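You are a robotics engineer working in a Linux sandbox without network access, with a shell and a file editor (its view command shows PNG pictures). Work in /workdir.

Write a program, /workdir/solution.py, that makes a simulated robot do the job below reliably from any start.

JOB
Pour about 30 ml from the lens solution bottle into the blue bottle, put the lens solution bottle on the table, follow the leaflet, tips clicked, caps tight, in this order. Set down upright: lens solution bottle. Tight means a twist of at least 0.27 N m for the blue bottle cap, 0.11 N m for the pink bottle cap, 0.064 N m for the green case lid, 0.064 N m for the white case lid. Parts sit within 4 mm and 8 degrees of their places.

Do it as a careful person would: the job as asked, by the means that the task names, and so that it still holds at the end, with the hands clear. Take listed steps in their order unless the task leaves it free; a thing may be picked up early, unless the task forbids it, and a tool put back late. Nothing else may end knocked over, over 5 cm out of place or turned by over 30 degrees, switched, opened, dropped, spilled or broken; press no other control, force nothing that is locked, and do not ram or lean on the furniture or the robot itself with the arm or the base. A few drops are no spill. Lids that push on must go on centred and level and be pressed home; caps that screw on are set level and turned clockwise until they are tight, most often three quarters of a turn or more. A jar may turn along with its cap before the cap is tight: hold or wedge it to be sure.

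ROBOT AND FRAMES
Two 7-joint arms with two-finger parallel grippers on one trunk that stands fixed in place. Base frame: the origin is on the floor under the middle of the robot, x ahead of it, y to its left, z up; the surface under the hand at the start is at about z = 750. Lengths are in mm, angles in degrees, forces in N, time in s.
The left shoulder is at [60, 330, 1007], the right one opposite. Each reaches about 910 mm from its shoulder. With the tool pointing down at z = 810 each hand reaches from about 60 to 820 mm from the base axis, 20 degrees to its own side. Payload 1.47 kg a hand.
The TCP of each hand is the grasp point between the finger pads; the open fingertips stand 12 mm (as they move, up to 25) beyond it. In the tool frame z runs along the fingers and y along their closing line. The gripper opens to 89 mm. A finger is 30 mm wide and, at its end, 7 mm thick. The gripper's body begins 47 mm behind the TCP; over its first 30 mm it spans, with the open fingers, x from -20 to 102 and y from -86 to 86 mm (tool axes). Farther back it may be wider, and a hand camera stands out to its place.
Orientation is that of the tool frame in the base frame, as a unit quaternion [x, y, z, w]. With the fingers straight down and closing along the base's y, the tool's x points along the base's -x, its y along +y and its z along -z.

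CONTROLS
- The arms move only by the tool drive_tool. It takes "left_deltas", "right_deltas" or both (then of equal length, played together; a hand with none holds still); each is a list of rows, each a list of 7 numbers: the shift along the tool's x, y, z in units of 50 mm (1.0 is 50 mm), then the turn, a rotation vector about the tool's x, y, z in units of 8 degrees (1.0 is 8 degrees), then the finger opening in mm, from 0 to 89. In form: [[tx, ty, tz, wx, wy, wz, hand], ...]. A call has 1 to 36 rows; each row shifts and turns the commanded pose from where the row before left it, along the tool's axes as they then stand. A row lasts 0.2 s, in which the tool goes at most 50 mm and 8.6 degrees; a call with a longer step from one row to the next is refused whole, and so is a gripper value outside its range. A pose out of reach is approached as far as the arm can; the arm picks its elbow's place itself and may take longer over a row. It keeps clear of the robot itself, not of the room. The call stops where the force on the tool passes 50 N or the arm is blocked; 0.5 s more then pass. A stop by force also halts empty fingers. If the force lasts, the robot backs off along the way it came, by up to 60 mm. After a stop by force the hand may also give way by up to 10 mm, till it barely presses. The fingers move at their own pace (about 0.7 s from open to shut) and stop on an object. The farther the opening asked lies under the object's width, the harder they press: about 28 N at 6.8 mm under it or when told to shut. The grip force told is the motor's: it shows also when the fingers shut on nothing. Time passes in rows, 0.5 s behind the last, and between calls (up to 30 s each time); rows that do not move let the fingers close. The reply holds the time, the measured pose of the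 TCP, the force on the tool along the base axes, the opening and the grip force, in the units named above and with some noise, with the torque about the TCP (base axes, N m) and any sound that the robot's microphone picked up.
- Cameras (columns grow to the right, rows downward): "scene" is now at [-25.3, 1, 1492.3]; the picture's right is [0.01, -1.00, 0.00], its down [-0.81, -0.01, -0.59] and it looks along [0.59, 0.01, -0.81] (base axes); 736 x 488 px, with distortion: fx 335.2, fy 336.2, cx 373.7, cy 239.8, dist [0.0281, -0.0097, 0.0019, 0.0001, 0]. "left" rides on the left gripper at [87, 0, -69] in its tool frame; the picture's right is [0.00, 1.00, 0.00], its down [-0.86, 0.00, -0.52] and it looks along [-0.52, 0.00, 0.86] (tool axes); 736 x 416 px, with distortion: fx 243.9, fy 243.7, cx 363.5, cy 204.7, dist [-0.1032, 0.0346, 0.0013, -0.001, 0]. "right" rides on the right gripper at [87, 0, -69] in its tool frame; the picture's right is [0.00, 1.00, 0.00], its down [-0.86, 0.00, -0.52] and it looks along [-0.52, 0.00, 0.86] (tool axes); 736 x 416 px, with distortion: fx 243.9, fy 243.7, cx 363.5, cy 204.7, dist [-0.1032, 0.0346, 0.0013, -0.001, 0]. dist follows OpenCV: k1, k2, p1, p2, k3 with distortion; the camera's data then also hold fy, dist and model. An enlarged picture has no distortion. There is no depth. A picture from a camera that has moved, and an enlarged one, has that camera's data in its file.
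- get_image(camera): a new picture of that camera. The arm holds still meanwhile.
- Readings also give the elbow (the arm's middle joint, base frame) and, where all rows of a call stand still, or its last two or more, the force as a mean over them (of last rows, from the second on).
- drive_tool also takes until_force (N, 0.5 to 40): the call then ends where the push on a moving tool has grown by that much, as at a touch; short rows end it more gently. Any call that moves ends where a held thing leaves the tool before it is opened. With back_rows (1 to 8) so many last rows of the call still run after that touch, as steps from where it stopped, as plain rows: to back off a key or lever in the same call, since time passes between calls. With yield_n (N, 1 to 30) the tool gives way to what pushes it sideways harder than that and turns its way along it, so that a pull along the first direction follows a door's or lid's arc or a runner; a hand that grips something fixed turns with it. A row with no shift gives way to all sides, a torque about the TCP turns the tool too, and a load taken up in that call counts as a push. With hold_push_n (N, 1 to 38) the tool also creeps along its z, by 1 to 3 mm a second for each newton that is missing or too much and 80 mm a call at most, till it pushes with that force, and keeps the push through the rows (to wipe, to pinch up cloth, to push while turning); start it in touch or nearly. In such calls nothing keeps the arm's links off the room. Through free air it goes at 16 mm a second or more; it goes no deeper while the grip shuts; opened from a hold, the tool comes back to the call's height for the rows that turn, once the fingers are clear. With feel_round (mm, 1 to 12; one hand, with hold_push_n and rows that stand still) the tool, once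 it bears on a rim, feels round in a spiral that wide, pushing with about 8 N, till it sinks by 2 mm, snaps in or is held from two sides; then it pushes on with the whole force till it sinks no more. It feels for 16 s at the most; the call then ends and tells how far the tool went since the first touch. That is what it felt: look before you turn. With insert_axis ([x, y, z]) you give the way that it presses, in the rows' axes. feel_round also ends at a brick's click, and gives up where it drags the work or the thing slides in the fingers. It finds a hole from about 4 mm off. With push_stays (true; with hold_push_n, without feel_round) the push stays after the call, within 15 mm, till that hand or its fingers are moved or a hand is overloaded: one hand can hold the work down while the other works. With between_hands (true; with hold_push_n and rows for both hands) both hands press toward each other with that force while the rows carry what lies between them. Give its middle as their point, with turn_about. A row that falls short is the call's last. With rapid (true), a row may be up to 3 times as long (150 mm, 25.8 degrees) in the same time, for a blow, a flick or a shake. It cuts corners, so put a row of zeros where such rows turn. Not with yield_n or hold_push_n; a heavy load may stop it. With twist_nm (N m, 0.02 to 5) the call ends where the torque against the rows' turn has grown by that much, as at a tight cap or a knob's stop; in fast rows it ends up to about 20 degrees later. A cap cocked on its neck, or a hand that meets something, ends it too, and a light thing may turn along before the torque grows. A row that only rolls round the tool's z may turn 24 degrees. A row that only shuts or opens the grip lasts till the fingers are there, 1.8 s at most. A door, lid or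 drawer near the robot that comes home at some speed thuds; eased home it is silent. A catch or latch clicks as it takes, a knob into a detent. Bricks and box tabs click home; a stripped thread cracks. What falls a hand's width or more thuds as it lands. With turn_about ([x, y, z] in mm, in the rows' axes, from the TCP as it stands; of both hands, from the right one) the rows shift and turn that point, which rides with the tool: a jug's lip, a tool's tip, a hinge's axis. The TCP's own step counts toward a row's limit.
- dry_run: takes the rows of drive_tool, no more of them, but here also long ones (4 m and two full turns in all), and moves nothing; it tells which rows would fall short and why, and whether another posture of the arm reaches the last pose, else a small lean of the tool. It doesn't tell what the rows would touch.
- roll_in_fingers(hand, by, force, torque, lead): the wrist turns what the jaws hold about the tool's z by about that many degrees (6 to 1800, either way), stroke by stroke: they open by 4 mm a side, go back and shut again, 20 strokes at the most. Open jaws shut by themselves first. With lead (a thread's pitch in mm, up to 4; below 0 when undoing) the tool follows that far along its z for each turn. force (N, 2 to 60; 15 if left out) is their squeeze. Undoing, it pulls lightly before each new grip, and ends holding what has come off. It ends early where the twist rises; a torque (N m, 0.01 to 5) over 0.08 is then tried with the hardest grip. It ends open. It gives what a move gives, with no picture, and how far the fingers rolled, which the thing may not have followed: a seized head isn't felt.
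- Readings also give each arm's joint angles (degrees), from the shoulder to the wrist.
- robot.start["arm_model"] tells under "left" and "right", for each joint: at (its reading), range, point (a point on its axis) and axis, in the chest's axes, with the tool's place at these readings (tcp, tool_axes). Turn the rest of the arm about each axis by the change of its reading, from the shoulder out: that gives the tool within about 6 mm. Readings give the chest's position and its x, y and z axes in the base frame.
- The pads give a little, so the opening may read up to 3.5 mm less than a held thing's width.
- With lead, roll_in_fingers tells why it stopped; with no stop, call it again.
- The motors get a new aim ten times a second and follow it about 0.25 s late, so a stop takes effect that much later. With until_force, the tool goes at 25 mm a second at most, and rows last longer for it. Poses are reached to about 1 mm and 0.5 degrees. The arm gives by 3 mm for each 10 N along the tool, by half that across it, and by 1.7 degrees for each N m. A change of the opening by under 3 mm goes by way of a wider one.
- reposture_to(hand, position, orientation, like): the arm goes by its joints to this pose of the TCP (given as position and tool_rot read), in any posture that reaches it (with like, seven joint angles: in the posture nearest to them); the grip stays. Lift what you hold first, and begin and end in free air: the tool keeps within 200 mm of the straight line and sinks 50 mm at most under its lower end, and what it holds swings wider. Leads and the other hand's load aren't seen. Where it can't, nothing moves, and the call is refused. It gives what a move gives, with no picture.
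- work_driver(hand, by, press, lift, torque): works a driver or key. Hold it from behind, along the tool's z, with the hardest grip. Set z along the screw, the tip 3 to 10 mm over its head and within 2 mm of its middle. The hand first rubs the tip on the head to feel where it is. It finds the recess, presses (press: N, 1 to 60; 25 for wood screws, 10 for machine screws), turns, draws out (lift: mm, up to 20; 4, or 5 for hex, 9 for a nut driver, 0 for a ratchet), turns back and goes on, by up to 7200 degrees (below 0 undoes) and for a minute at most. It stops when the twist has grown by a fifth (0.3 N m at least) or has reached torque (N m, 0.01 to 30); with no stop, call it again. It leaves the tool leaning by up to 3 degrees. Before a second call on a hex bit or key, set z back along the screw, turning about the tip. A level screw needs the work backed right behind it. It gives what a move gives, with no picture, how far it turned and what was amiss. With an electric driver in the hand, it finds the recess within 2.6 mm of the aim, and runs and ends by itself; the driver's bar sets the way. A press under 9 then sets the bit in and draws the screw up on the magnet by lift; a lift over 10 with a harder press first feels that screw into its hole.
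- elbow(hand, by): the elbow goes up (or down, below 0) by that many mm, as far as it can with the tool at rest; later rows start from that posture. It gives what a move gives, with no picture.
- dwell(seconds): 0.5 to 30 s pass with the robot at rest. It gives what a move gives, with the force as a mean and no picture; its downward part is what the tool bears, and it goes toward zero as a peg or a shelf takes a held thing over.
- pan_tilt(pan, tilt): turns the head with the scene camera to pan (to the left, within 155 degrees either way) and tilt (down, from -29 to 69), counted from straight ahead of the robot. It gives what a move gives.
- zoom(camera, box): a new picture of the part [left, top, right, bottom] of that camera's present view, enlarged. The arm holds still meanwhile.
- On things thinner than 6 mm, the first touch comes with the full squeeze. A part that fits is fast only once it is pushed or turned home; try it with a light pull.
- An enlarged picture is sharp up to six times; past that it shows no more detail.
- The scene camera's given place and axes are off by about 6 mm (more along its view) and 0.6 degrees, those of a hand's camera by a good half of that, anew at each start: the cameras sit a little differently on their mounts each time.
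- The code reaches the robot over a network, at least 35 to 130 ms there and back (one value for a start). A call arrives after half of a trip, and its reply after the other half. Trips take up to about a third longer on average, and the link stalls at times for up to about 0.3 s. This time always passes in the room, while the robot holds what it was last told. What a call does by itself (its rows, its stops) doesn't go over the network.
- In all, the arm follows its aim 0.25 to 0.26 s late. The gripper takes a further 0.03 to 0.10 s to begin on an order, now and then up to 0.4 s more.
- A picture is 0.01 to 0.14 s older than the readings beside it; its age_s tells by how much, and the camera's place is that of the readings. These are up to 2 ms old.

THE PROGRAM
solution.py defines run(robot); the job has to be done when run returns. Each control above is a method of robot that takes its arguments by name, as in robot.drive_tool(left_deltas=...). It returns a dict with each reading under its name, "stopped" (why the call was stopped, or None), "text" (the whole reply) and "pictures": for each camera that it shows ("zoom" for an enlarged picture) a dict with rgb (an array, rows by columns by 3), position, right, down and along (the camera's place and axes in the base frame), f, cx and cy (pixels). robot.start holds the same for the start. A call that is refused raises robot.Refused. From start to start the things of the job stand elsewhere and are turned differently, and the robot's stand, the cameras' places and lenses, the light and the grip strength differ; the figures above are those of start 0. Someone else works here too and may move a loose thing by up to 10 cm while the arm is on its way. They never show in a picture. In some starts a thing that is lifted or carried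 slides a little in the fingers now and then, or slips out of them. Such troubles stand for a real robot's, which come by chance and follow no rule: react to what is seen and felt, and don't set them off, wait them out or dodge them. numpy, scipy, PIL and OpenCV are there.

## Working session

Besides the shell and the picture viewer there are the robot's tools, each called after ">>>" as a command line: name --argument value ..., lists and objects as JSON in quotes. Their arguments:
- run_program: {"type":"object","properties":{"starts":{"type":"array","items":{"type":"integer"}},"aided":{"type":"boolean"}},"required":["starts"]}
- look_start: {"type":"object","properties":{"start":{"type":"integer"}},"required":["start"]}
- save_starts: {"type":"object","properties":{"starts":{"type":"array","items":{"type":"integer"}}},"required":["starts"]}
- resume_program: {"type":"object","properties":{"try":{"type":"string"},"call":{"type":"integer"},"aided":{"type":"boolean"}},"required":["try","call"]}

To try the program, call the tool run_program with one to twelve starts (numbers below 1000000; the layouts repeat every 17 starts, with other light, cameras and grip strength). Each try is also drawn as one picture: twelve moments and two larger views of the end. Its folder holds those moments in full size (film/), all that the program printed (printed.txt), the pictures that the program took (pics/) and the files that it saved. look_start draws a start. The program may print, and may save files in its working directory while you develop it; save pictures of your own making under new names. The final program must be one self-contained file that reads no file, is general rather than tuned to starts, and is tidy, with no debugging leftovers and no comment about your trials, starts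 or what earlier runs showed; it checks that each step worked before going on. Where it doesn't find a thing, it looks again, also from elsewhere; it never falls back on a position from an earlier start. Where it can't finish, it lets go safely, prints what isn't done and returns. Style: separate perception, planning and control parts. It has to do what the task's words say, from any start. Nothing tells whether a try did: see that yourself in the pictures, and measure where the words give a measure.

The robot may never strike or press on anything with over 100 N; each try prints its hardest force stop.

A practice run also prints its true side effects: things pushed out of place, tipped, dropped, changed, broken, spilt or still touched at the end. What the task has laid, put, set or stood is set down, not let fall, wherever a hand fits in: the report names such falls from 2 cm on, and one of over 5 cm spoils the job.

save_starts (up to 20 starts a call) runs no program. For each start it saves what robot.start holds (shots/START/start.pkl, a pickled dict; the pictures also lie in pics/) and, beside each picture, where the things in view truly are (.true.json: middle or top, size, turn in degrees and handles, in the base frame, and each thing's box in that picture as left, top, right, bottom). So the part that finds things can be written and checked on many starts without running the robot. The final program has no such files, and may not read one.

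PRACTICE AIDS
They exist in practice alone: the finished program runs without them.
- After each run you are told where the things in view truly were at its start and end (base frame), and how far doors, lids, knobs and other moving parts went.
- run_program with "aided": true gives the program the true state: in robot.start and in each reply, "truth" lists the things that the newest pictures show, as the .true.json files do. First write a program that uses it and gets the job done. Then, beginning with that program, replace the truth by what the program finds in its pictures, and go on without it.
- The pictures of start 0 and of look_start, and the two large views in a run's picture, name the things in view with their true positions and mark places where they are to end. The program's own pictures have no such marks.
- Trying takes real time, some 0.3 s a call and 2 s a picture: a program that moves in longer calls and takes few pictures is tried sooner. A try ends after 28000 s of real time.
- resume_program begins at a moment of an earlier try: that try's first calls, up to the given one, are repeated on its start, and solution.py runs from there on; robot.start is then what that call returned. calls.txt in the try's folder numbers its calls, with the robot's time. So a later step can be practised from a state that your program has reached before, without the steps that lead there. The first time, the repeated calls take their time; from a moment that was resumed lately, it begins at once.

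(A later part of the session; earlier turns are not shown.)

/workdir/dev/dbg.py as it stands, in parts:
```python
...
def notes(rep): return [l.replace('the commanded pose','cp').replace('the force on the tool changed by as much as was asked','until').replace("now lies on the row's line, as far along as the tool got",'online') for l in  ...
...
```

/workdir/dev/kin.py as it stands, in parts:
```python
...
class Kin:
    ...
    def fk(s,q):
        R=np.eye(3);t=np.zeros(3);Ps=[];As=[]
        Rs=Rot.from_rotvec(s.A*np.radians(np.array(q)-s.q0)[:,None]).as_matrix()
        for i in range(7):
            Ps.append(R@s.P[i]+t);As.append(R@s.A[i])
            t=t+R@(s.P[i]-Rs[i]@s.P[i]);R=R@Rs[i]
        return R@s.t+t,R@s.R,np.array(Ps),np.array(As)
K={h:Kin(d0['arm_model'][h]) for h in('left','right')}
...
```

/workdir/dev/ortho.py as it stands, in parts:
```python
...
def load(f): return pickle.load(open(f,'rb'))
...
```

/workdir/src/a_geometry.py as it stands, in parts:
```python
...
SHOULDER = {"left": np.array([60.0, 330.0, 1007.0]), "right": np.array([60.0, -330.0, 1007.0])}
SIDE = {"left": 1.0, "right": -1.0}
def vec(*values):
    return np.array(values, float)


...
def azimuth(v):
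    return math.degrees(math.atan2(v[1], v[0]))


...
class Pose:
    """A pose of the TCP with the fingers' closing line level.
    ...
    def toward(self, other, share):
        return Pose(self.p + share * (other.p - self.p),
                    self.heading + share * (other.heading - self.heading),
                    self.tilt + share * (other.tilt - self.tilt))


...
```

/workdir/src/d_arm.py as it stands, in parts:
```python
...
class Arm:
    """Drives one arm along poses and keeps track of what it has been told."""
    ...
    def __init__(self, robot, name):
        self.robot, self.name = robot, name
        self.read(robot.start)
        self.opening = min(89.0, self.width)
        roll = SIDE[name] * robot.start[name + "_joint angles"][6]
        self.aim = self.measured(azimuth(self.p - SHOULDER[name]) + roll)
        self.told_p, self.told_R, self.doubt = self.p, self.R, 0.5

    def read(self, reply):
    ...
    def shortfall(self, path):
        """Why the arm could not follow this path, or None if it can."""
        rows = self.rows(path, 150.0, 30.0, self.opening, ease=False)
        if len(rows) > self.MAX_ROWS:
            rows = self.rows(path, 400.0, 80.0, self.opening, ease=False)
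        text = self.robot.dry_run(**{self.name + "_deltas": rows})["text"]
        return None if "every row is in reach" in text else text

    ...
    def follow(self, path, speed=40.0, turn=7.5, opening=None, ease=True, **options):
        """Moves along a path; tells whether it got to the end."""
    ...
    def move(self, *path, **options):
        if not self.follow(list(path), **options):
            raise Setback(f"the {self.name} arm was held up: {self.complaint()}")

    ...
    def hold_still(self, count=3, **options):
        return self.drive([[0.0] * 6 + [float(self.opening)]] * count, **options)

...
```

View /workdir/pics/a.png

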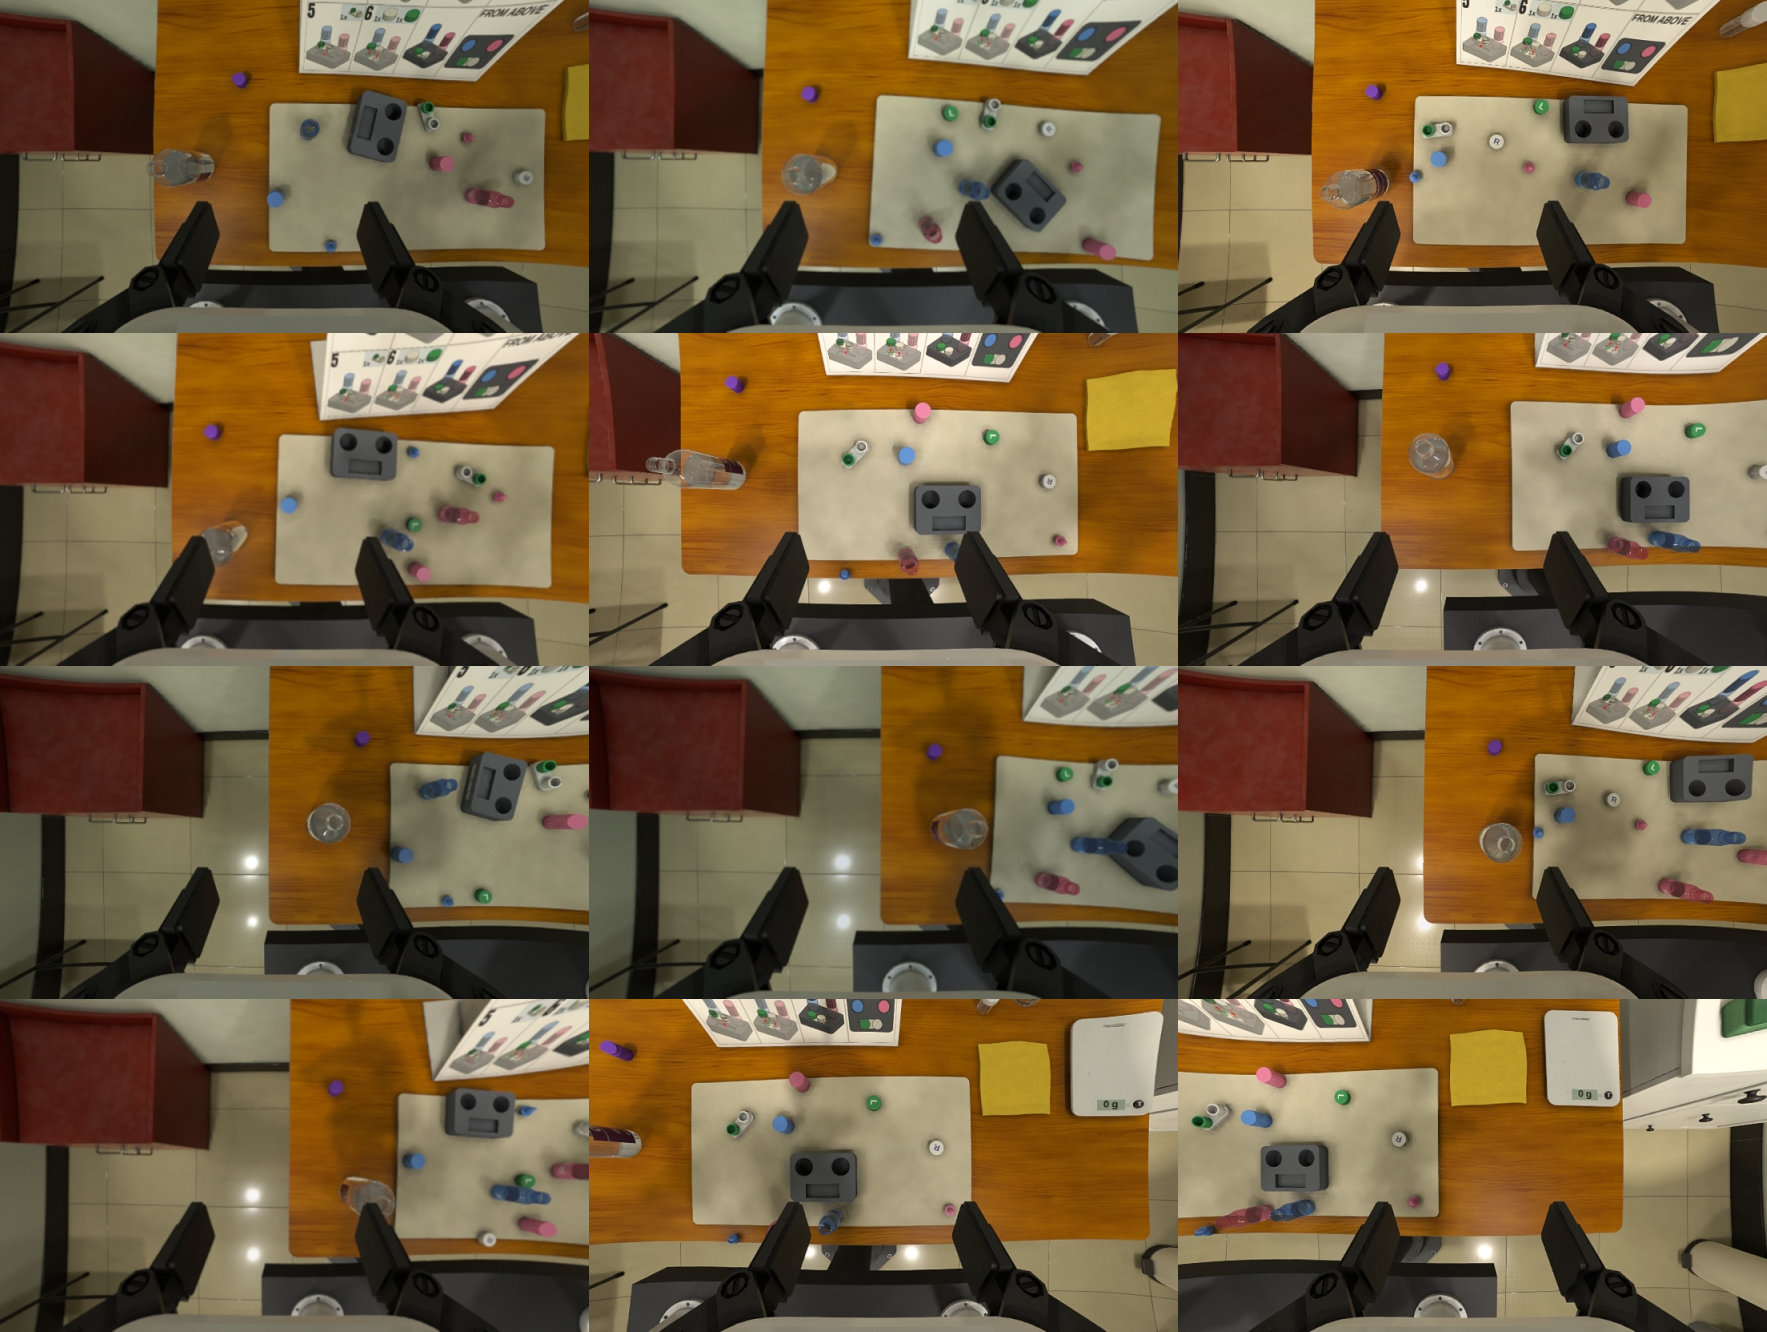

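```bash
cd /workdir && sed -n '/^def run/,$p' runs/019_start6/solution.py | head -50; grep -h '\[.*,.*,.*,.*,.*,.*,.*\]' runs/01[2-9]_start6/printed.txt runs/02[01]_start6/printed.txt runs/025_start{2,10}/printed.txt | sed -E 's/ err .* w / w /' | cut -c1-170 | head -70
```

```text
def run(robot):
    robot.start=robot.dwell(seconds=.5)
    L=Arm(robot,'left');A=Arm(robot,'right')
    T=truth(robot.get_image(camera='scene'),'pink bottle','pink bottle cap','travel caddy')
    B=np.array(T['pink bottle']['centre'])
    A.move(A.aim.at_height(1000))
    L.move(Pose(vec(400,100,1100),-40),opening=40)
    hd=110
    H=pose_with(vec(0,0,14),at_height(B,808),hd,76)
    print([(rel,round(gap(H,35,Pose(at_height(B,845+finger_reach(40)),hd+rel),40))) for rel in range(-180,1,10)])
    A.move(H.backed(70).at_height(1000),H.backed(70),opening=50)
    A.move(H,speed=15);A.settle(H);A.grip(0);show(A,'hold',1);print(A.reply['right_elbow'])
    G=Pose(at_height(B,845+finger_reach(32)),hd-118)
    L.move(G.at_height(1000));L.move(G);L.settle(G);show(L,'at',1)
    n=0
    for k in range(22):
        L.grip(0)
        fine=False
        ok=L.follow([G.turned(-36)],turn=7.3,ease=False,twist_nm=0.1);show(L,'turn%d'%k)
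        if not ok: break
        L.grip(38);L.move(G,turn=7.5,ease=False)
        if k%3==0: truth(zoom(A,at_height(B,840),40,'s%d'%k),'pink bottle','pink bottle cap')
    truth(zoom(A,at_height(B,840),40,'seat'),'pink bottle','pink bottle cap')
    for k in range(5):
        L.grip(38);L.move(G);L.grip(0)
        for i in range(9):
            L.follow([L.aim.turned(-4)],ease=False);L.read(robot.dwell(seconds=.5))
            print(k,i,L.moment,L.force,L.width,A.robot and L.reply['right_moment'],notes(L.reply)[:-1])
        truth(zoom(A,at_height(B,840),40,'t%d'%k),'pink bottle','pink bottle cap')
   q [23.8, -20.3, -26.4, 104.4, -8.9, 93.7, -101.6] [15.5, 374.2, 1298.8]
   q [48.9, -18.4, -98.5, 122.0, 36.0, 100.5, -130.9] [35.3, 437.6, 1280.9]
   q [71.6, -40.6, -122.3, 127.2, 20.2, 77.3, -136.2] [35.8, 545.5, 1210.2]
   q [75.4, -41.4, -119.5, 138.9, 25.3, 62.5, -138.3] [48.1, 549.3, 1210.8]
   q [90.0, -36.6, -82.6, 150.8, 102.7, 23.4, -160.1] [111.1, 498.8, 1245.2]
   q [66.5, -9.4, -47.1, 149.1, 41.7, 19.0, -79.2] [89.5, 356.2, 1302.3]
   q [59.9, 3.9, -38.2, 135.1, 7.7, 39.1, -43.9] [120.7, 292.7, 1296.4]
[34.7, -6.3, 7.3, 147.2, -31.6, 6.3, -142.4]
   q [61.3, 14.1, -36.8, 122.3, 1.2, 57.0, -36.5] [140.7, 247.2, 1282.5]
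[-56.5, -52.8, 65.7, 120.6, 46.4, 88.6, 175.5]
case settle [[-3.6, 2.8, 3.5], [1.1, -0.9, -0.8], [0.3, -0.3, 0.3], [0.1, -0.5, -1.0], [0.2, -0.6, -1.0], [0.8, 0.0, 0.1]] off [0.8  0.   0.09]
slot settle [[-83.1, -33.8, -66.8], [-83.2, -34.0, -66.9], [-83.2, -33.9, -66.9], [-83.2, -33.9, -66.9], [-83.2, -33.9, -66.9], [-83.2, -33.9, -66.9]] off [83.16 33.94 66
felt t 141.6 p [376.5 -22.5 881.7] dcmd [0. 0. 0.] [0. 0. 0.] F [0.02, 0.01, -0.14] M [0.01, 0.01, -0.03] w 24.2 27.7 q7 175.5 ["right hand out of reach, approached as fa
[[4.3, 0.7, -2.1], [3.5, 0.0, -2.0], [3.6, 0.1, -2.4], [3.8, 0.2, -1.2], [3.2, -0.3, -1.6], [3.3, -0.2, -1.7], [3.1, -0.2, -1.8], [4.1, 0.1, -1.9], [3.1, 1.2, -1.9], [3.6
[[4.2, 0.8, -1.1], [4.0, 0.8, -1.0], [3.0, 0.0, -0.1], [3.2, 0.6, -0.4], [2.9, 0.7, -0.2], [4.7, 0.6, 0.0], [4.4, 0.6, -1.3], [4.1, 0.6, -1.2]]
[[4.4, 0.6, -1.2], [4.5, 0.5, -2.4], [4.8, 0.5, -2.3], [4.4, 1.4, -1.3], [4.4, 0.6, -1.1], [3.3, 1.1, -1.0], [3.6, 1.0, -1.0], [3.9, 1.0, -1.1], [3.1, 0.3, -1.0], [3.4, 0
[[3.4, 0.0, -1.2], [3.4, -0.3, -1.2], [3.4, -0.6, -1.1], [3.5, 0.5, -1.3], [3.7, 0.2, -1.2], [3.6, -0.1, -1.2], [3.5, 1.0, -1.4], [3.6, 0.6, -1.3]]
[[3.4, -0.7, -1.1], [3.3, -0.3, -1.2], [3.3, 0.0, -1.2], [3.3, 0.3, -1.2], [4.2, -0.2, -1.3], [4.2, 0.2, -1.3], [3.5, -0.2, -1.1], [3.5, 0.1, -1.2], [3.5, 0.4, -1.2], [4.
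[[3.8, -0.6, -1.7], [4.6, -0.0, -1.1], [3.4, 0.4, -2.2], [4.1, 1.0, -0.6], [4.5, -0.2, -2.0], [4.0, 0.4, -1.9], [4.0, 0.7, -1.2], [3.1, 1.3, -1.9]]
[[3.3, -0.3, -1.5], [3.5, -0.4, -2.1], [3.5, -0.6, -1.3], [3.3, -0.2, -1.5], [3.4, -0.1, -1.6], [4.4, 1.3, -2.0], [3.2, 1.3, -2.4], [3.6, 0.1, -2.3]]
[[0.0, 0.0, 0.0], [0.0, 0.1, 0.1], [0.0, 0.0, 0.0], [0.0, 0.0, 0.0], [0.0, 0.0, 0.1], [0.0, 0.0, 0.0]]
Pose(p=array([ 297.7,  401. , 1155. ]), heading=180.0, tilt=0.0) Pose(p=array([ 320.5, -114.4,  862.5]), heading=-0.3433152918776443, tilt=-0.22849596775326222)
up t 99.0 p [ 321.7 -116.2 1001.2] w 48.2 0.0 [12.4, -29.3, 22.5, 136.5, 11.4, 71.6, 29.0] right joints allow a turn about the tool's z of: [190.0, -290.0]
pre t 106.0 p [ 320.1 -187.9  833.6] w 54.7 0.0 [70.0, -63.3, -105.9, 165.3, 0.4, 34.2, -114.1] right joints allow a turn about the tool's z of: [330.0, -110.0]
at t 109.5 p [ 319.8 -123.1  810.3] w 54.7 0.1 [88.2, -68.7, -112.6, 166.6, 0.8, 15.6, -114.2] right joints allow a turn about the tool's z of: [340.0, -110.0]
Pose(p=array([ 297.7,  401. , 1155. ]), heading=-180.0, tilt=0.0) Pose(p=array([ 320.5, -114.4,  862.5]), heading=-0.3433152918776372, tilt=-0.22849596775326228)
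L t 103.8 p [ 400.    99.  1098.8] w 39.3 0.1 [19.3, -13.1, 12.9, 108.7, 2.8, 84.2, -8.3] left joints allow a turn about the tool's z of: [170.0, -190.0]
pre t 111.1 p [ 344.4 -183.4  835.8] w 54.8 0.0 [91.5, -60.6, -107.3, 145.9, 3.3, 53.3, -117.3] right joints allow a turn about the tool's z of: [330.0, -100.0]
at t 113.1 p [ 322.7 -123.1  811.7] w 40.0 0.1 [100.2, -64.2, -110.9, 151.2, 3.0, 39.5, -116.9] right joints allow a turn about the tool's z of: [330.0, -100.0]
70 10 807 [(-270, 'ok'), (-255, 'ok'), (-240, 'ok'), (-225, 'ok'), (-210, 'ok'), (-195, 'ok'), (-180, 'ok'), (-165, 'ok'), (-150, 'ok'), (-135, 'ok'), (-120, 'ok'), (-105
at t 114.7 p [ 325.9 -127.3  815.4] w 40.0 0.1 [99.4, -63.9, -110.2, 150.8, 3.0, 40.7, -116.7] right joints allow a turn about the tool's z of: [330.0, -100.0]
70 16 810 [(-270, 'ok'), (-255, 'ok'), (-240, 'ok'), (-225, 'ok'), (-210, 'ok'), (-195, 'ok'), (-180, 'ok'), (-165, 'ok'), (-150, 'ok'), (-135, 'ok'), (-120, 'ok'), (-105
at t 116.4 p [ 325.5 -128.1  812.9] w 40.0 0.0 [99.5, -69.0, -114.2, 148.3, 3.2, 44.0, -120.0] right joints allow a turn about the tool's z of: [340.0, -100.0]
76 16 810 [(-270, 'ok'), (-255, 'ok'), (-240, 'ok'), (-225, 'ok'), (-210, 'ok'), (-195, 'ok'), (-180, 'ok'), (-165, 'ok'), (-150, 'ok'), (-135, 'ok'), (-120, 'ok'), (-105
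at t 118.2 p [ 326.5 -128.6  813.9] w 40.0 0.1 [99.8, -71.6, -116.3, 146.3, 4.9, 46.8, -122.6] right joints allow a turn about the tool's z of: [340.0, -90.0]
81 16 812 [(-270, 'ok'), (-255, 'ok'), (-240, 'ok'), (-225, 'ok'), (-210, 'ok'), (-195, 'ok'), (-180, 'ok'), (-165, 'ok'), (-150, 'ok'), (-135, 'ok'), (-120, 'ok'), (-105
[(-180, 0), (-170, 2), (-160, 9), (-150, 17), (-140, 16), (-130, 9), (-120, 5), (-110, -1), (-100, -10), (-90, -15), (-80, -10), (-70, -1), (-60, 5), (-50, 9), (-40, 16),
hold t 115.9 p [ 324.5 -126.6  811. ] w 34.4 28.2 [98.5, -71.6, -114.4, 148.5, -1.2, 43.4, -116.5] right joints allow a turn about the tool's z of: [340.0, -100.0]
at t 123.7 p [ 320.  -113.7  868.7] w 39.3 0.0 [32.2, 16.9, 29.1, 115.0, -10.2, 50.5, 58.8] left joints allow a turn about the tool's z of: [260.0, -120.0]
park t 6.2 p [ 248.5  559.2 1150. ] w 88.9 0.1 [5.3, -42.3, -31.8, 114.6, -21.2, 102.3, -24.0] left joints allow a turn about the tool's z of: [210.0, -230.0]
park t 12.4 p [ 249.  -560.8 1149.2] w 88.5 0.0 [-2.2, -39.2, -28.7, 114.9, -17.9, 100.4, -28.5] right joints allow a turn about the tool's z of: [300.0, -210.0]
cal t 25.5 p [355.5 -37.3 952.3] w 88.9 0.0 [17.3, 0.9, 31.9, 118.7, 5.1, 60.0, -89.9] left joints allow a turn about the tool's z of: [80.0, -260.0]
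cal t 30.5 p [323.4  52.  922.4] w 88.9 0.1 [18.8, -33.1, 42.6, 161.3, 127.6, 8.7, -105.1] left joints allow a turn about the tool's z of: [50.0, -350.0]
cal t 33.1 p [ 388.8  -14.5 1014.6] w 88.9 0.1 [-15.6, -26.2, 55.2, 129.1, 31.3, 49.6, -23.1] left joints allow a turn about the tool's z of: [170.0, -220.0]
cal t 37.3 p [410.9  16.7 951.6] w 88.9 0.1 [-54.8, -39.0, 84.3, 116.6, 36.5, 70.2, 58.6] left joints allow a turn about the tool's z of: [260.0, -130.0]
lens t 73.0 p [ 408.3  423.1 1055.2] w 89.2 0.1 [-47.2, -50.0, 20.5, 149.7, 38.0, 55.3, -46.0] left joints allow a turn about the tool's z of: [210.0, -240.0]
lens t 76.9 p [371.1 556.4 957.4] w 89.2 0.1 [-35.9, 16.1, -33.3, 119.2, 54.3, 105.8, -147.7] left joints allow a turn about the tool's z of: [30.0, -330.0]
lens t 79.5 p [327.  467.9 980.2] w 89.2 0.1 [-45.9, -50.6, -18.2, 170.0, 54.4, 59.2, -108.9] left joints allow a turn about the tool's z of: [140.0, -300.0]
cal t 94.7 p [410.6 -37.9 952. ] w 88.5 0.0 [-29.7, -5.0, 70.2, 121.5, -0.2, 60.0, 85.8] right joints allow a turn about the tool's z of: [130.0, -260.0]
cal t 99.6 p [320.7 -72.3 920.5] w 88.5 0.0 [30.6, -29.6, 5.2, 181.1, -22.7, -23.2, 16.8] right joints allow a turn about the tool's z of: [160.0, -210.0]
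cal t 102.0 p [ 387.7   -7.1 1014.5] w 88.5 0.0 [66.6, -18.6, -20.4, 133.5, -9.9, 44.3, 7.3] right joints allow a turn about the tool's z of: [180.0, -220.0]
cal t 106.3 p [356.4  16.1 952.3] w 88.5 0.1 [79.2, -2.5, -31.6, 122.1, 4.3, 59.6, -89.4] right joints allow a turn about the tool's z of: [260.0, -80.0]
park t 6.4 p [ 249.1  560.  1150.3] w 89.2 0.1 [-6.0, -37.9, -26.8, 114.8, -16.2, 99.9, -30.4] left joints allow a turn about the tool's z of: [210.0, -300.0]
park t 12.6 p [ 248.7 -559.1 1151.4] w 88.4 0.2 [-17.8, -35.1, -20.2, 115.2, -11.7, 98.3, -36.4] right joints allow a turn about the tool's z of: [300.0, -210.0]
cal t 25.3 p [393.3 -38.5 951.6] w 89.2 0.0 [4.5, 7.7, 43.2, 112.9, -0.4, 61.0, -86.2] left joints allow a turn about the tool's z of: [90.0, -260.0]
cal t 30.2 p [355.6  49.7 921.2] w 89.2 0.1 [4.6, -30.5, 51.7, 156.9, 128.3, 11.0, -105.5] left joints allow a turn about the tool's z of: [80.0, -340.0]
cal t 32.6 p [ 424.   -14.2 1015.3] w 89.2 0.1 [-12.5, -16.1, 52.2, 125.7, 19.1, 45.1, -13.6] left joints allow a turn about the tool's z of: [170.0, -220.0]
cal t 36.8 p [445.3  15.1 952.3] w 89.2 0.0 [-68.0, -23.1, 101.1, 111.7, 19.5, 64.2, 71.8] left joints allow a turn about the tool's z of: [260.0, -130.0]
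lens t 77.2 p [ 459.7  467.3 1055.5] w 89.0 0.0 [-26.2, -31.8, 2.4, 142.5, 20.0, 42.1, -35.6] left joints allow a turn about the tool's z of: [200.0, -240.0]
lens t 81.1 p [421.1 600.1 957.4] w 89.0 0.0 [-22.4, 33.7, -51.1, 104.3, 67.3, 117.9, -147.9] left joints allow a turn about the tool's z of: [30.0, -320.0]
lens t 83.7 p [376.6 512.3 980.9] w 89.0 0.1 [-16.8, -38.9, -37.0, 160.1, 53.5, 43.0, -109.3] left joints allow a turn about the tool's z of: [150.0, -290.0]
cal t 98.3 p [444.6 -40.2 951.6] w 88.4 0.2 [-62.3, -27.4, 91.6, 115.2, 24.9, 65.1, 67.3] right joints allow a turn about the tool's z of: [130.0, -260.0]
cal t 103.2 p [354.1 -69.1 921.1] w 88.4 0.2 [46.1, -21.9, -2.6, 176.7, 5.2, -25.1, -4.2] right joints allow a turn about the tool's z of: [270.0, -270.0]
cal t 105.3 p [ 424.3   -8.7 1014.2] w 88.4 0.0 [34.9, -12.3, 6.1, 128.9, 2.3, 43.3, -2.2] right joints allow a turn about the tool's z of: [220.0, -180.0]
cal t 109.4 p [394.1  17.1 951.7] w 88.4 0.0 [40.8, 3.0, 3.3, 116.2, 5.5, 60.6, -90.0] right joints allow a turn about the tool's z of: [260.0, -80.0]
```

```bash
cd /workdir && cat <<'EOF' | dev/probe.sh
def run(robot):
    arms={n:Arm(robot,n) for n in('left','right')}
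    park={n:Pose(vec(250,560*SIDE[n],1150),0) for n in arms}
    for n,A in arms.items(): A.move(Pose(vec(330,300*SIDE[n],1150),-60*SIDE[n]),park[n])
    rng=np.random.default_rng(int(robot.start['left_position'][2]*10));log=[]
    J=lambda A:A.reply[A.name+'_joint angles']
    for n,A in arms.items():
        for k in range(22):
            for _ in range(20):
                p=vec(rng.uniform(280,560),SIDE[n]*rng.uniform(-180,400),rng.uniform(1050,1100))
                az=azimuth(p-SHOULDER[n]);G=Pose(p,az+rng.uniform(-110,110),rng.choice([0,0,0,30,70]))
                if not A.shortfall([G]):break
            S=A.aim
            for f in(.33,.66,1):
                q=J(A);a=A.aim;ok=A.follow([S.toward(G,f)],speed=rng.choice([20,40]));log.append((n,'move',q,J(A),(a.p,a.heading,a.tilt),(A.aim.p,A.aim.heading,A.aim.tilt),ok,A.reply['time']))
            if k%5==0:
                q=J(A);A.hold_still(15);log.append((n,'still',q,J(A)))
            if k%7==3:
                q=J(A);t=A.reply['time'];A.read(robot.elbow(hand=n,by=200));log.append((n,'elbow',q,J(A)));print('elbow',q,J(A),A.reply['time']-t,A.p-A.aim.p,notes(A.reply))
                A.hold_still(10);print('  after',J(A),A.p-A.aim.p)
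        A.move(park[n]);q=J(A);t=A.reply['time']
        A.read(robot.reposture_to(hand=n,position=list(park[n].p),orientation=list(Rotation.from_matrix(park[n].R).as_quat()),like=[-45,0,0,110,0,70,-45]));print('repost',q,J(A),A.reply['time']-t,A.p-A.aim.p,notes(A.reply))
        A.hold_still(10);print('  after',J(A),A.p-A.aim.p)
    pickle.dump(log,open('joints.pk','wb'))
EOF
```

```text
(no output)
```

>>> run_program --starts '[6]' --aided true

```text
start 6: the program ran to its end; ended at 382 s after 209 calls; force stops 0; side effects: none; picture: runs/026_start6/film.png
truly, at the start (base frame, mm): lens solution bottle middle [385.0, 372.0, 828.0], turned -132.0 degrees; blue bottle middle [511.0, 87.0, 796.0], turned 46.0 degrees; table top [665.0, 80.0, 750.0], turned -90.0 degrees; travel caddy middle [317.0, -65.0, 772.0], turned -118.0 degrees; pink bottle middle [496.0, -308.0, 796.0], turned -132.0 degrees; twin case middle [479.0, 17.0, 767.0], turned 34.0 degrees; blue dropper tip middle [285.0, 215.0, 770.0], turned 165.0 degrees; blue bottle cap middle [515.0, 146.0, 775.0], turned 18.0 degrees; pink dropper tip middle [505.0, -194.0, 770.0], turned 8.0 degrees; pink bottle cap middle [332.0, -276.0, 775.0], turned 1.0 degrees; green case lid middle [332.0, 249.0, 764.0], turned -67.0 degrees; white case lid middle [424.0, -104.0, 764.0], turned -80.0 degrees; cream work board middle [415.0, -55.0, 754.0], turned -89.0 degrees; lens solution bottle flip lid middle [523.0, 446.0, 771.0], turned to -0.0 degrees (shut 0.0, open 150.0); lens solution bottle cap middle [523.0, 445.0, 759.0], turned -72.0 degrees; leaflet middle [715.0, -70.0, 883.0], turned -94.0 degrees
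truly, at the end (base frame, mm): lens solution bottle middle [385.0, 372.0, 828.0], turned -132.0 degrees; blue bottle middle [511.0, 87.0, 796.0], turned 46.0 degrees; table top [665.0, 80.0, 750.0], turned -90.0 degrees; travel caddy middle [317.0, -65.0, 772.0], turned -118.0 degrees; pink bottle middle [496.0, -308.0, 796.0], turned -132.0 degrees; twin case middle [479.0, 17.0, 767.0], turned 34.0 degrees; blue dropper tip middle [285.0, 215.0, 770.0], turned 165.0 degrees; blue bottle cap middle [515.0, 146.0, 775.0], turned 18.0 degrees; pink dropper tip middle [505.0, -194.0, 770.0], turned 8.0 degrees; pink bottle cap middle [332.0, -276.0, 775.0], turned 1.0 degrees; green case lid middle [332.0, 249.0, 764.0], turned -67.0 degrees; white case lid middle [424.0, -104.0, 764.0], turned -80.0 degrees
truly, parts that move: lens solution bottle flip lid turns from 0 (shut) to 150 (open) degrees: -0 at the start, -0 to -0 on the way, -0 at the end
elbow [-53.7, -56.7, 95.8, 120.6, 31.4, -0.7, 30.9] [-62.5, -22.6, 107.6, 113.5, -84.4, 20.9, 117.6] 2.5 [-0.29 -0.49 -0.86] ['left hand out of reach, approached as far as the arm can: row 1']
  after [-62.5, -22.7, 107.4, 113.6, -84.3, 20.8, 117.5] [ 0.21  0.31 -1.46]
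elbow [-60.5, 39.0, 114.1, 115.7, -52.9, 58.9, 37.0] [-127.3, 11.2, 163.3, 119.4, -7.0, 41.5, 6.9] 1.7999999999999972 [1.6  0.59 0.4 ] ['left hand out of reach, approached as far as the arm can: row 1']
  after [-127.2, 11.2, 163.2, 119.4, -7.1, 41.5, 7.0] [1.7  0.69 0.7 ]
elbow [-90.2, -36.9, 119.5, 65.7, 31.5, 93.3, 54.6] [-90.8, -36.3, 120.9, 65.7, 30.5, 93.0, 55.0] 1.3000000000000114 [ 0.26 -0.67 -0.75] ['left hand out of reach, approached as far as the arm can: row 1']
  after [-90.8, -36.3, 120.9, 65.7, 30.5, 93.0, 55.0] [ 0.26 -0.67 -0.75]
repost [-135.1, 64.2, 141.7, 110.4, -40.3, 120.9, 2.5] [-50.8, -31.9, 0.3, 115.7, 0.2, 96.0, -50.4] 3.9000000000000057 [0.5 0.  0.8] []
  after [-50.9, -31.9, 0.3, 115.8, 0.2, 96.0, -50.4] [0.6 0.  0.4]
elbow [19.6, -15.9, 15.3, 113.5, 4.3, 81.9, -90.2] [19.5, -15.9, 15.3, 113.6, 4.3, 81.8, -90.2] 0.9000000000000057 [-0.96 -0.71  0.11] ['right hand out of reach, approached as far as the arm can: row 1']
  after [19.5, -15.9, 15.3, 113.6, 4.3, 81.8, -90.2] [-0.96 -0.71  0.11]
elbow [-92.5, 40.7, 115.5, 101.9, -36.3, 96.9, 111.0] [-127.6, 14.5, 129.2, 104.2, -11.2, 85.3, 89.8] 1.3999999999999773 [-0.49 -0.17  0.64] ['right hand out of reach, approached as far as the arm can: row 1']
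  after [-127.4, 14.6, 129.1, 104.2, -11.2, 85.3, 89.8] [-0.49 -0.27  0.94]
elbow [-100.5, -38.2, 126.4, 54.3, 30.2, 99.2, -54.3] [-120.3, -30.3, 166.7, 55.6, 6.5, 94.7, -43.7] 1.400000000000034 [-1.54  1.44 -0.36] ['right hand out of reach, approached as far as the arm can: row 1']
  after [-120.4, -30.3, 166.5, 55.7, 6.6, 94.7, -43.7] [-0.14  0.34 -1.06]
repost [-140.0, 60.6, 141.5, 110.8, -37.7, 117.9, -1.0] [-50.6, -31.8, 0.1, 115.6, 0.1, 96.2, -50.6] 3.6000000000000227 [0.  0.1 0.7] []
  after [-50.6, -31.8, 0.1, 115.6, 0.1, 96.2, -50.6] [0.2 0.2 0.6]
```

```bash
cd /workdir && cat > dev/mimic.py <<'EOF'
import sys,pickle;sys.path.insert(0,'dev')
exec(open('src/a_geometry.py').read())
from kin import K
np.set_printoptions(precision=1,suppress=True,linewidth=200)
log=pickle.load(open('runs/026_start6/joints.pk','rb'))
for l in log:
    if l[1]=='still':print(np.array(l[3])-l[2])
def jac(k,q):
    p,R,P,A=k.fk(q);return p,R,np.vstack([np.cross(A,p-P).T/300,A.T])
def track(k,q,a,b,W,gain=0,rest=None,n=8):
    q=np.array(q,float)
    for s in np.linspace(0,1,n+1)[1:]:
        g=a.toward(b,s)
        for it in range(2):
            p,R,J=jac(k,q);e=np.r_[(g.p-p)/300,Rotation.from_matrix(g.R@R.T).as_rotvec()]
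            Ji=(W[:,None]*J.T)@np.linalg.inv(J@(W[:,None]*J.T)+1e-4*np.eye(6))
            q+=np.degrees(Ji@e)
    return q
for l in log:
    if l[1]=='move' and l[6]:
        k=K[l[0]];q=track(k,l[2],Pose(*l[4]),Pose(*l[5]),np.ones(7))
        n=np.linalg.svd(jac(k,q)[2])[2][-1];n*=np.sign(n[2])
        print(l[0][0],np.array(l[2]),np.array(l[3])-l[2],'err',np.array(l[3])-q)
EOF
python dev/mimic.py | head -60
```

```text
[-0.1 -0.1  0.1  0.2  0.  -0.1  0. ]
[ 0.1  0.   0.  -0.1  0.   0.  -0.1]
[-0.1  0.1  0.1  0.1 -0.1  0.   0.1]
[-0.1  0.   0.   0.   0.1  0.   0. ]
[ 0.   0.  -0.1  0.   0.   0.  -0.1]
[ 0.  -0.2  0.   0.2  0.1  0.   0.1]
[0.  0.  0.  0.  0.  0.  0.1]
[0.  0.  0.  0.1 0.  0.  0. ]
[-0.1  0.   0.   0.   0.   0.   0.1]
[ 0.  -0.1 -0.1  0.   0.   0.  -0.1]
l [-10.5 -37.  -24.3 115.2 -14.4  99.  -32.8] [ 14.8 -14.4  11.2  15.3  10.9  -5.9 -12.2] err [-0.2  0.3 -0.  -0.1 -0.2 -0.1 -0.1]
l [  4.3 -51.4 -13.1 130.5  -3.5  93.1 -45. ] [ 21.2   8.9   3.5   2.3  14.7 -12.9 -18.6] err [ 0.1  0.1 -0.1  0.1 -0.  -0.2 -0.1]
l [ 25.5 -42.5  -9.6 132.8  11.2  80.2 -63.6] [ 18.4  33.   -4.  -21.7  17.   -0.1 -33.1] err [-0.8 -0.2  0.7  0.1  0.   0.1 -0.1]
l [ 43.8  -9.6 -13.5 111.3  28.2  80.  -96.7] [ -6.7  -9.2  16.   10.8 -14.8 -19.9  59.3] err [-0.8 -0.2  0.6  0.1  0.4  0.1 -0.2]
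l [ 37.1 -18.8   2.5 122.1  13.4  60.1 -37.4] [ -8.1   8.1  14.  -10.3 -14.6   9.2  60.3] err [-0.1  0.3  0.2 -0.2 -0.3  0.2 -0.2]
l [ 29.  -10.7  16.5 111.8  -1.2  69.3  22.9] [ -2.8  10.1   2.7 -12.1   1.6  11.5  51. ] err [-0.2  0.1  0.  -0.   0.2 -0.1 -0.1]
l [26.2 -0.6 19.2 99.7  0.4 80.8 73.9] [  2.1 -24.3  -6.   28.6 -13.8 -19.3 -19.1] err [ 2.3  0.5 -1.8 -0.1 -1.   0.2  1.1]
l [ 28.3 -24.9  13.2 128.3 -13.4  61.5  54.8] [  0.2 -28.6 -16.1  31.4 -12.1 -30.7 -23. ] err [-0.5 -0.1  0.6  0.3  0.8 -0.3 -0.1]
l [ 28.5 -53.5  -2.9 159.7 -25.5  30.8  31.8] [  5.  -24.4 -49.9  13.9 -11.2 -18.5 -47.6] err [-0.1  0.1  0.7 -0.   1.   0.  -0.1]
l [ 33.5 -77.9 -52.8 173.6 -36.7  12.3 -15.8] [-16.   42.   53.8  -2.7  20.  -38.3  29. ] err [ 0.4  0.2 -0.  -0.2  0.4 -0.  -0.2]
l [ 17.5 -35.9   1.  170.9 -16.7 -26.   13.2] [-44.8   5.4  71.4 -19.7  39.    1.9   1.6] err [ 0.1  0.8  0.2  0.2  0.7 -0.9 -1. ]
l [-27.3 -30.5  72.4 151.2  22.3 -24.1  14.8] [-26.4 -26.2  23.4 -30.6   9.1  23.4  16.1] err [-0.2 -0.1  0.1  0.1 -0.7 -0.   0.6]
l [-62.5 -22.7 107.4 113.6 -84.3  20.8 117.5] [ -6.7  58.4  13.1  17.5   2.5  32.9 -36.5] err [-0.2 -0.6 -0.1 -0.  -0.3 -0.7  0.1]
l [-69.2  35.7 120.5 131.1 -81.8  53.7  81. ] [-15.4  20.2   6.   -2.3  21.9  22.6 -30.6] err [ 0.3 -0.3 -0.4 -0.2 -0.1 -0.2  0.3]
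l [-84.6  55.9 126.5 128.8 -59.9  76.3  50.4] [ -4.9   1.1  -7.8 -20.6  11.2  25.9 -24.4] err [ 0.  -0.2 -0.2 -0.1  0.2 -0.2 -0.3]
l [-89.5  57.  118.7 108.2 -48.7 102.2  26. ] [18.9 -6.6  0.4  2.4  5.6 -4.7 -1.5] err [-0.7 -0.6  0.5  0.3  0.4 -0.  -0.2]
l [-70.6  50.4 119.1 110.6 -43.1  97.5  24.5] [ 35.6  -8.2 -16.3 -14.3   2.2  -3.6  -8.4] err [ 0.4  0.4  0.1 -0.2 -0.2  0.4  0.4]
l [-35.   42.2 102.8  96.3 -40.9  93.9  16.1] [ 52.8   7.7 -24.1 -39.3  -9.3   9.1 -17.6] err [-0.2  0.1  0.4  0.3 -0.1  0.   0.2]
l [ 17.9  49.9  78.7  56.9 -50.2 103.   -1.6] [-53.7 -10.4  23.8  42.6   6.8 -21.   32.9] err [ 0.1  1.2  0.8  0.2 -1.1  0.7  1. ]
l [-35.8  39.5 102.5  99.5 -43.4  82.   31.3] [-36.    2.   19.4  17.7  -8.   -4.2  29. ] err [ 0.2  0.3  0.1 -0.1 -0.3  0.2  0.5]
l [-71.8  41.5 121.9 117.2 -51.4  77.8  60.3] [-19.4  -3.1   4.3   2.7  -8.7   4.6  25. ] err [ 0.1  0.1  0.3 -0.4  0.1  0.5 -0.1]
l [-91.2  38.4 126.2 119.9 -60.1  82.4  85.3] [ 0.2 11.5  8.3  7.3  7.3  4.7 -9.8] err [ 0.1  0.2 -0.1  0.4 -0.4 -0.1  0.1]
l [-91.   49.9 134.5 127.2 -52.8  87.1  75.5] [ 4.9  5.1  4.4  2.3 10.3  5.7 -8.3] err [ 0.1 -0.2  0.   0.  -0.1  0.2  0.1]
l [-86.1  55.  138.9 129.5 -42.5  92.8  67.2] [ 8.6  0.2  1.4  0.4 10.7  4.1 -6.6] err [ 0.2  0.1 -0.   0.1  0.1  0.1  0. ]
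l [-77.5  55.2 140.3 129.9 -31.8  96.9  60.6] [-0.4 -2.9 -0.2  1.3 -7.7 -8.   4. ] err [ 0.2  0.  -0.1 -0.1 -0.1  0.1 -0. ]
l [-77.9  52.3 140.1 131.2 -39.5  88.9  64.6] [-0.3 -4.5 -0.8  1.1 -7.8 -7.9  5.7] err [ 0.2 -0.1 -0.  -0.2  0.2  0.3  0. ]
l [-78.2  47.8 139.3 132.3 -47.3  81.   70.3] [ 0.1 -6.5 -1.7  0.4 -9.  -7.9  7.5] err [ 0.4  0.1 -0.  -0.2  0.   0.3  0. ]
l [-78.1  41.3 137.6 132.7 -56.3  73.1  77.8] [-3.6 -2.2  8.6  0.   5.2  8.6 14.3] err [-0.6 -0.1  0.4  0.2  0.2 -0.4 -0.2]
l [-81.7  39.1 146.2 132.7 -51.1  81.7  92.1] [-1.4 -2.4  6.3 -2.2  6.1  9.5 13.8] err [ 0.7  0.2 -0.4 -0.2 -0.1  0.4  0.2]
l [-83.1  36.7 152.5 130.5 -45.   91.2 105.9] [-2.9 -2.4  6.  -2.2  6.9  8.3 13.7] err [-0.7  0.1  0.6  0.4  0.1 -0.2  0. ]
l [-86.   34.3 158.5 128.3 -38.1  99.5 119.6] [  4.3   1.1 -10.1  -0.1  -9.8 -14.1 -24.6] err [ 0.  -0.4 -0.  -0.2  0.1  0.  -0. ]
l [-81.7  35.4 148.4 128.2 -47.9  85.4  95. ] [  5.9   1.2 -13.9  -2.4  -5.8 -15.9 -26.3] err [-0.5 -0.3  0.4  0.2 -0.  -0.4  0.2]
l [-75.8  36.6 134.5 125.8 -53.7  69.5  68.7] [ 15.4   2.3 -20.5 -10.2   0.9 -10.6 -31.8] err [ 0.4  0.1 -0.4 -0.3 -0.2  0.2  0. ]
l [-127.2   11.2  163.2  119.4   -7.1   41.5    7. ] [11.8 11.5 -9.6  3.7 -2.9 16.2 -7.3] err [10.2  1.3 -8.4 -0.4 -4.9  0.7  3.9]
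l [-115.4   22.7  153.6  123.1  -10.    57.7   -0.3] [ 0.5  9.2  1.7  2.7 -1.5 15.9 -7.1] err [-0.   0.2 -0.1  0.1 -0.2 -0.   0.3]
l [-114.9   31.9  155.3  125.8  -11.5   73.6   -7.4] [ 0.7  7.8  3.8  2.7 -1.8 15.8 -6. ] err [-0.1  0.1  0.1  0.1 -0.1  0.1  0. ]
l [-114.2   39.7  159.1  128.5  -13.3   89.4  -13.4] [  1.5  -5.2  -2.4   1.1   1.9 -16.1   2.7] err [-0.   0.1  0.2  0.4 -0.2 -0.1  0.2]
l [-112.7   34.5  156.7  129.6  -11.4   73.3  -10.7] [  1.5  -6.4  -2.2   0.5   2.2 -16.8   1.9] err [-0.3  0.1  0.2  0.1 -0.1  0.2 -0. ]
l [-111.2   28.1  154.5  130.1   -9.2   56.5   -8.8] [  2.2  -9.3  -2.2  -0.4   3.5 -19.    1.7] err [-0.3 -0.3  0.2 -0.1 -0.2 -0.1  0.2]
l [-109.    18.8  152.3  129.7   -5.7   37.5   -7.1] [ -5.4  18.4   5.1  10.9 -20.1   9.1  30.6] err [ 9.1  1.7 -7.4 -0.7 -7.3  2.1  5.2]
l [-114.4   37.2  157.4  140.6  -25.8   46.6   23.5] [-4.4 15.9  5.9  6.  -7.9 16.1 20.6] err [ 7.2  1.5 -4.2 -0.6 -5.1  3.1  4.3]
l [-118.8   53.1  163.3  146.6  -33.7   62.7   44.1] [-10.   11.2   7.    2.3   0.8  14.7  10.9] err [ 0.3 -0.4 -0.3 -0.1 -0.2  0.2  0.4]
l [-128.8   64.3  170.3  148.9  -32.9   77.4   55. ] [ 12.3 -17.1 -12.8  -5.9  -3.  -18.8 -13.7] err [ 0.6 -0.3 -0.2 -0.6 -0.1  0.5  0.3]
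l [-116.5   47.2  157.5  143.   -35.9   58.6   41.3] [ 17.  -18.9 -18.7 -11.9   8.2 -15.8 -25.2] err [-1.2 -0.7  1.  -0.2  0.9 -0.1 -0.4]
l [-99.5  28.3 138.8 131.1 -27.7  42.8  16.1] [ 60.7 -14.9 -60.4 -22.   26.2  -2.2 -40.4] err [-21.4   8.1  24.9  -0.1 -14.5  -0.5   9.7]
l [-38.8  13.4  78.4 109.1  -1.5  40.6 -24.3] [-62.7   1.2  56.9  21.7 -31.5 -22.1  51.9] err [ 1.7  0.4 -1.6  0.1 -1.  -0.1  0.7]
l [-101.5   14.6  135.3  130.8  -33.    18.5   27.6] [-12.    4.8  16.3   4.  -46.3  19.8  64.7] err [ 12.2   1.2 -10.4  -0.5  -2.7   3.7   0.9]
l [-113.5   19.4  151.6  134.8  -79.3   38.3   92.3] [11.3 -6.  -0.2 -2.7 -3.1 37.3 25.1] err [ 13.    1.5 -11.7  -0.   -1.9   2.7   0.3]
l [-102.3   13.4  151.4  132.1  -82.3   75.6  117.4] [  2.3  23.3  -2.9   7.8  13.5  -7.8 -25.3] err [ 0.2 -0.2 -0.1 -0.  -0.2  0.2  0.3]
l [-100.    36.7  148.5  139.9  -68.8   67.8   92.1] [  5.9  13.2  -5.2  -2.3  20.1   7.5 -27.7] err [-0.2  0.1 -0.1  0.2 -0.2 -0.3 -0.2]Traceback (most recent call last):
  File "/workdir/dev/mimic.py", line 23, in <module>
    print(l[0][0],np.array(l[2]),np.array(l[3])-l[2],'err',np.array(l[3])-q)
    ~~~~~^^^^^^^^^^^^^^^^^^^^^^^^^^^^^^^^^^^^^^^^^^^^^^^^^^^^^^^^^^^^^^^^^^^
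BrokenPipeError: [Errno 32] Broken pipe
```

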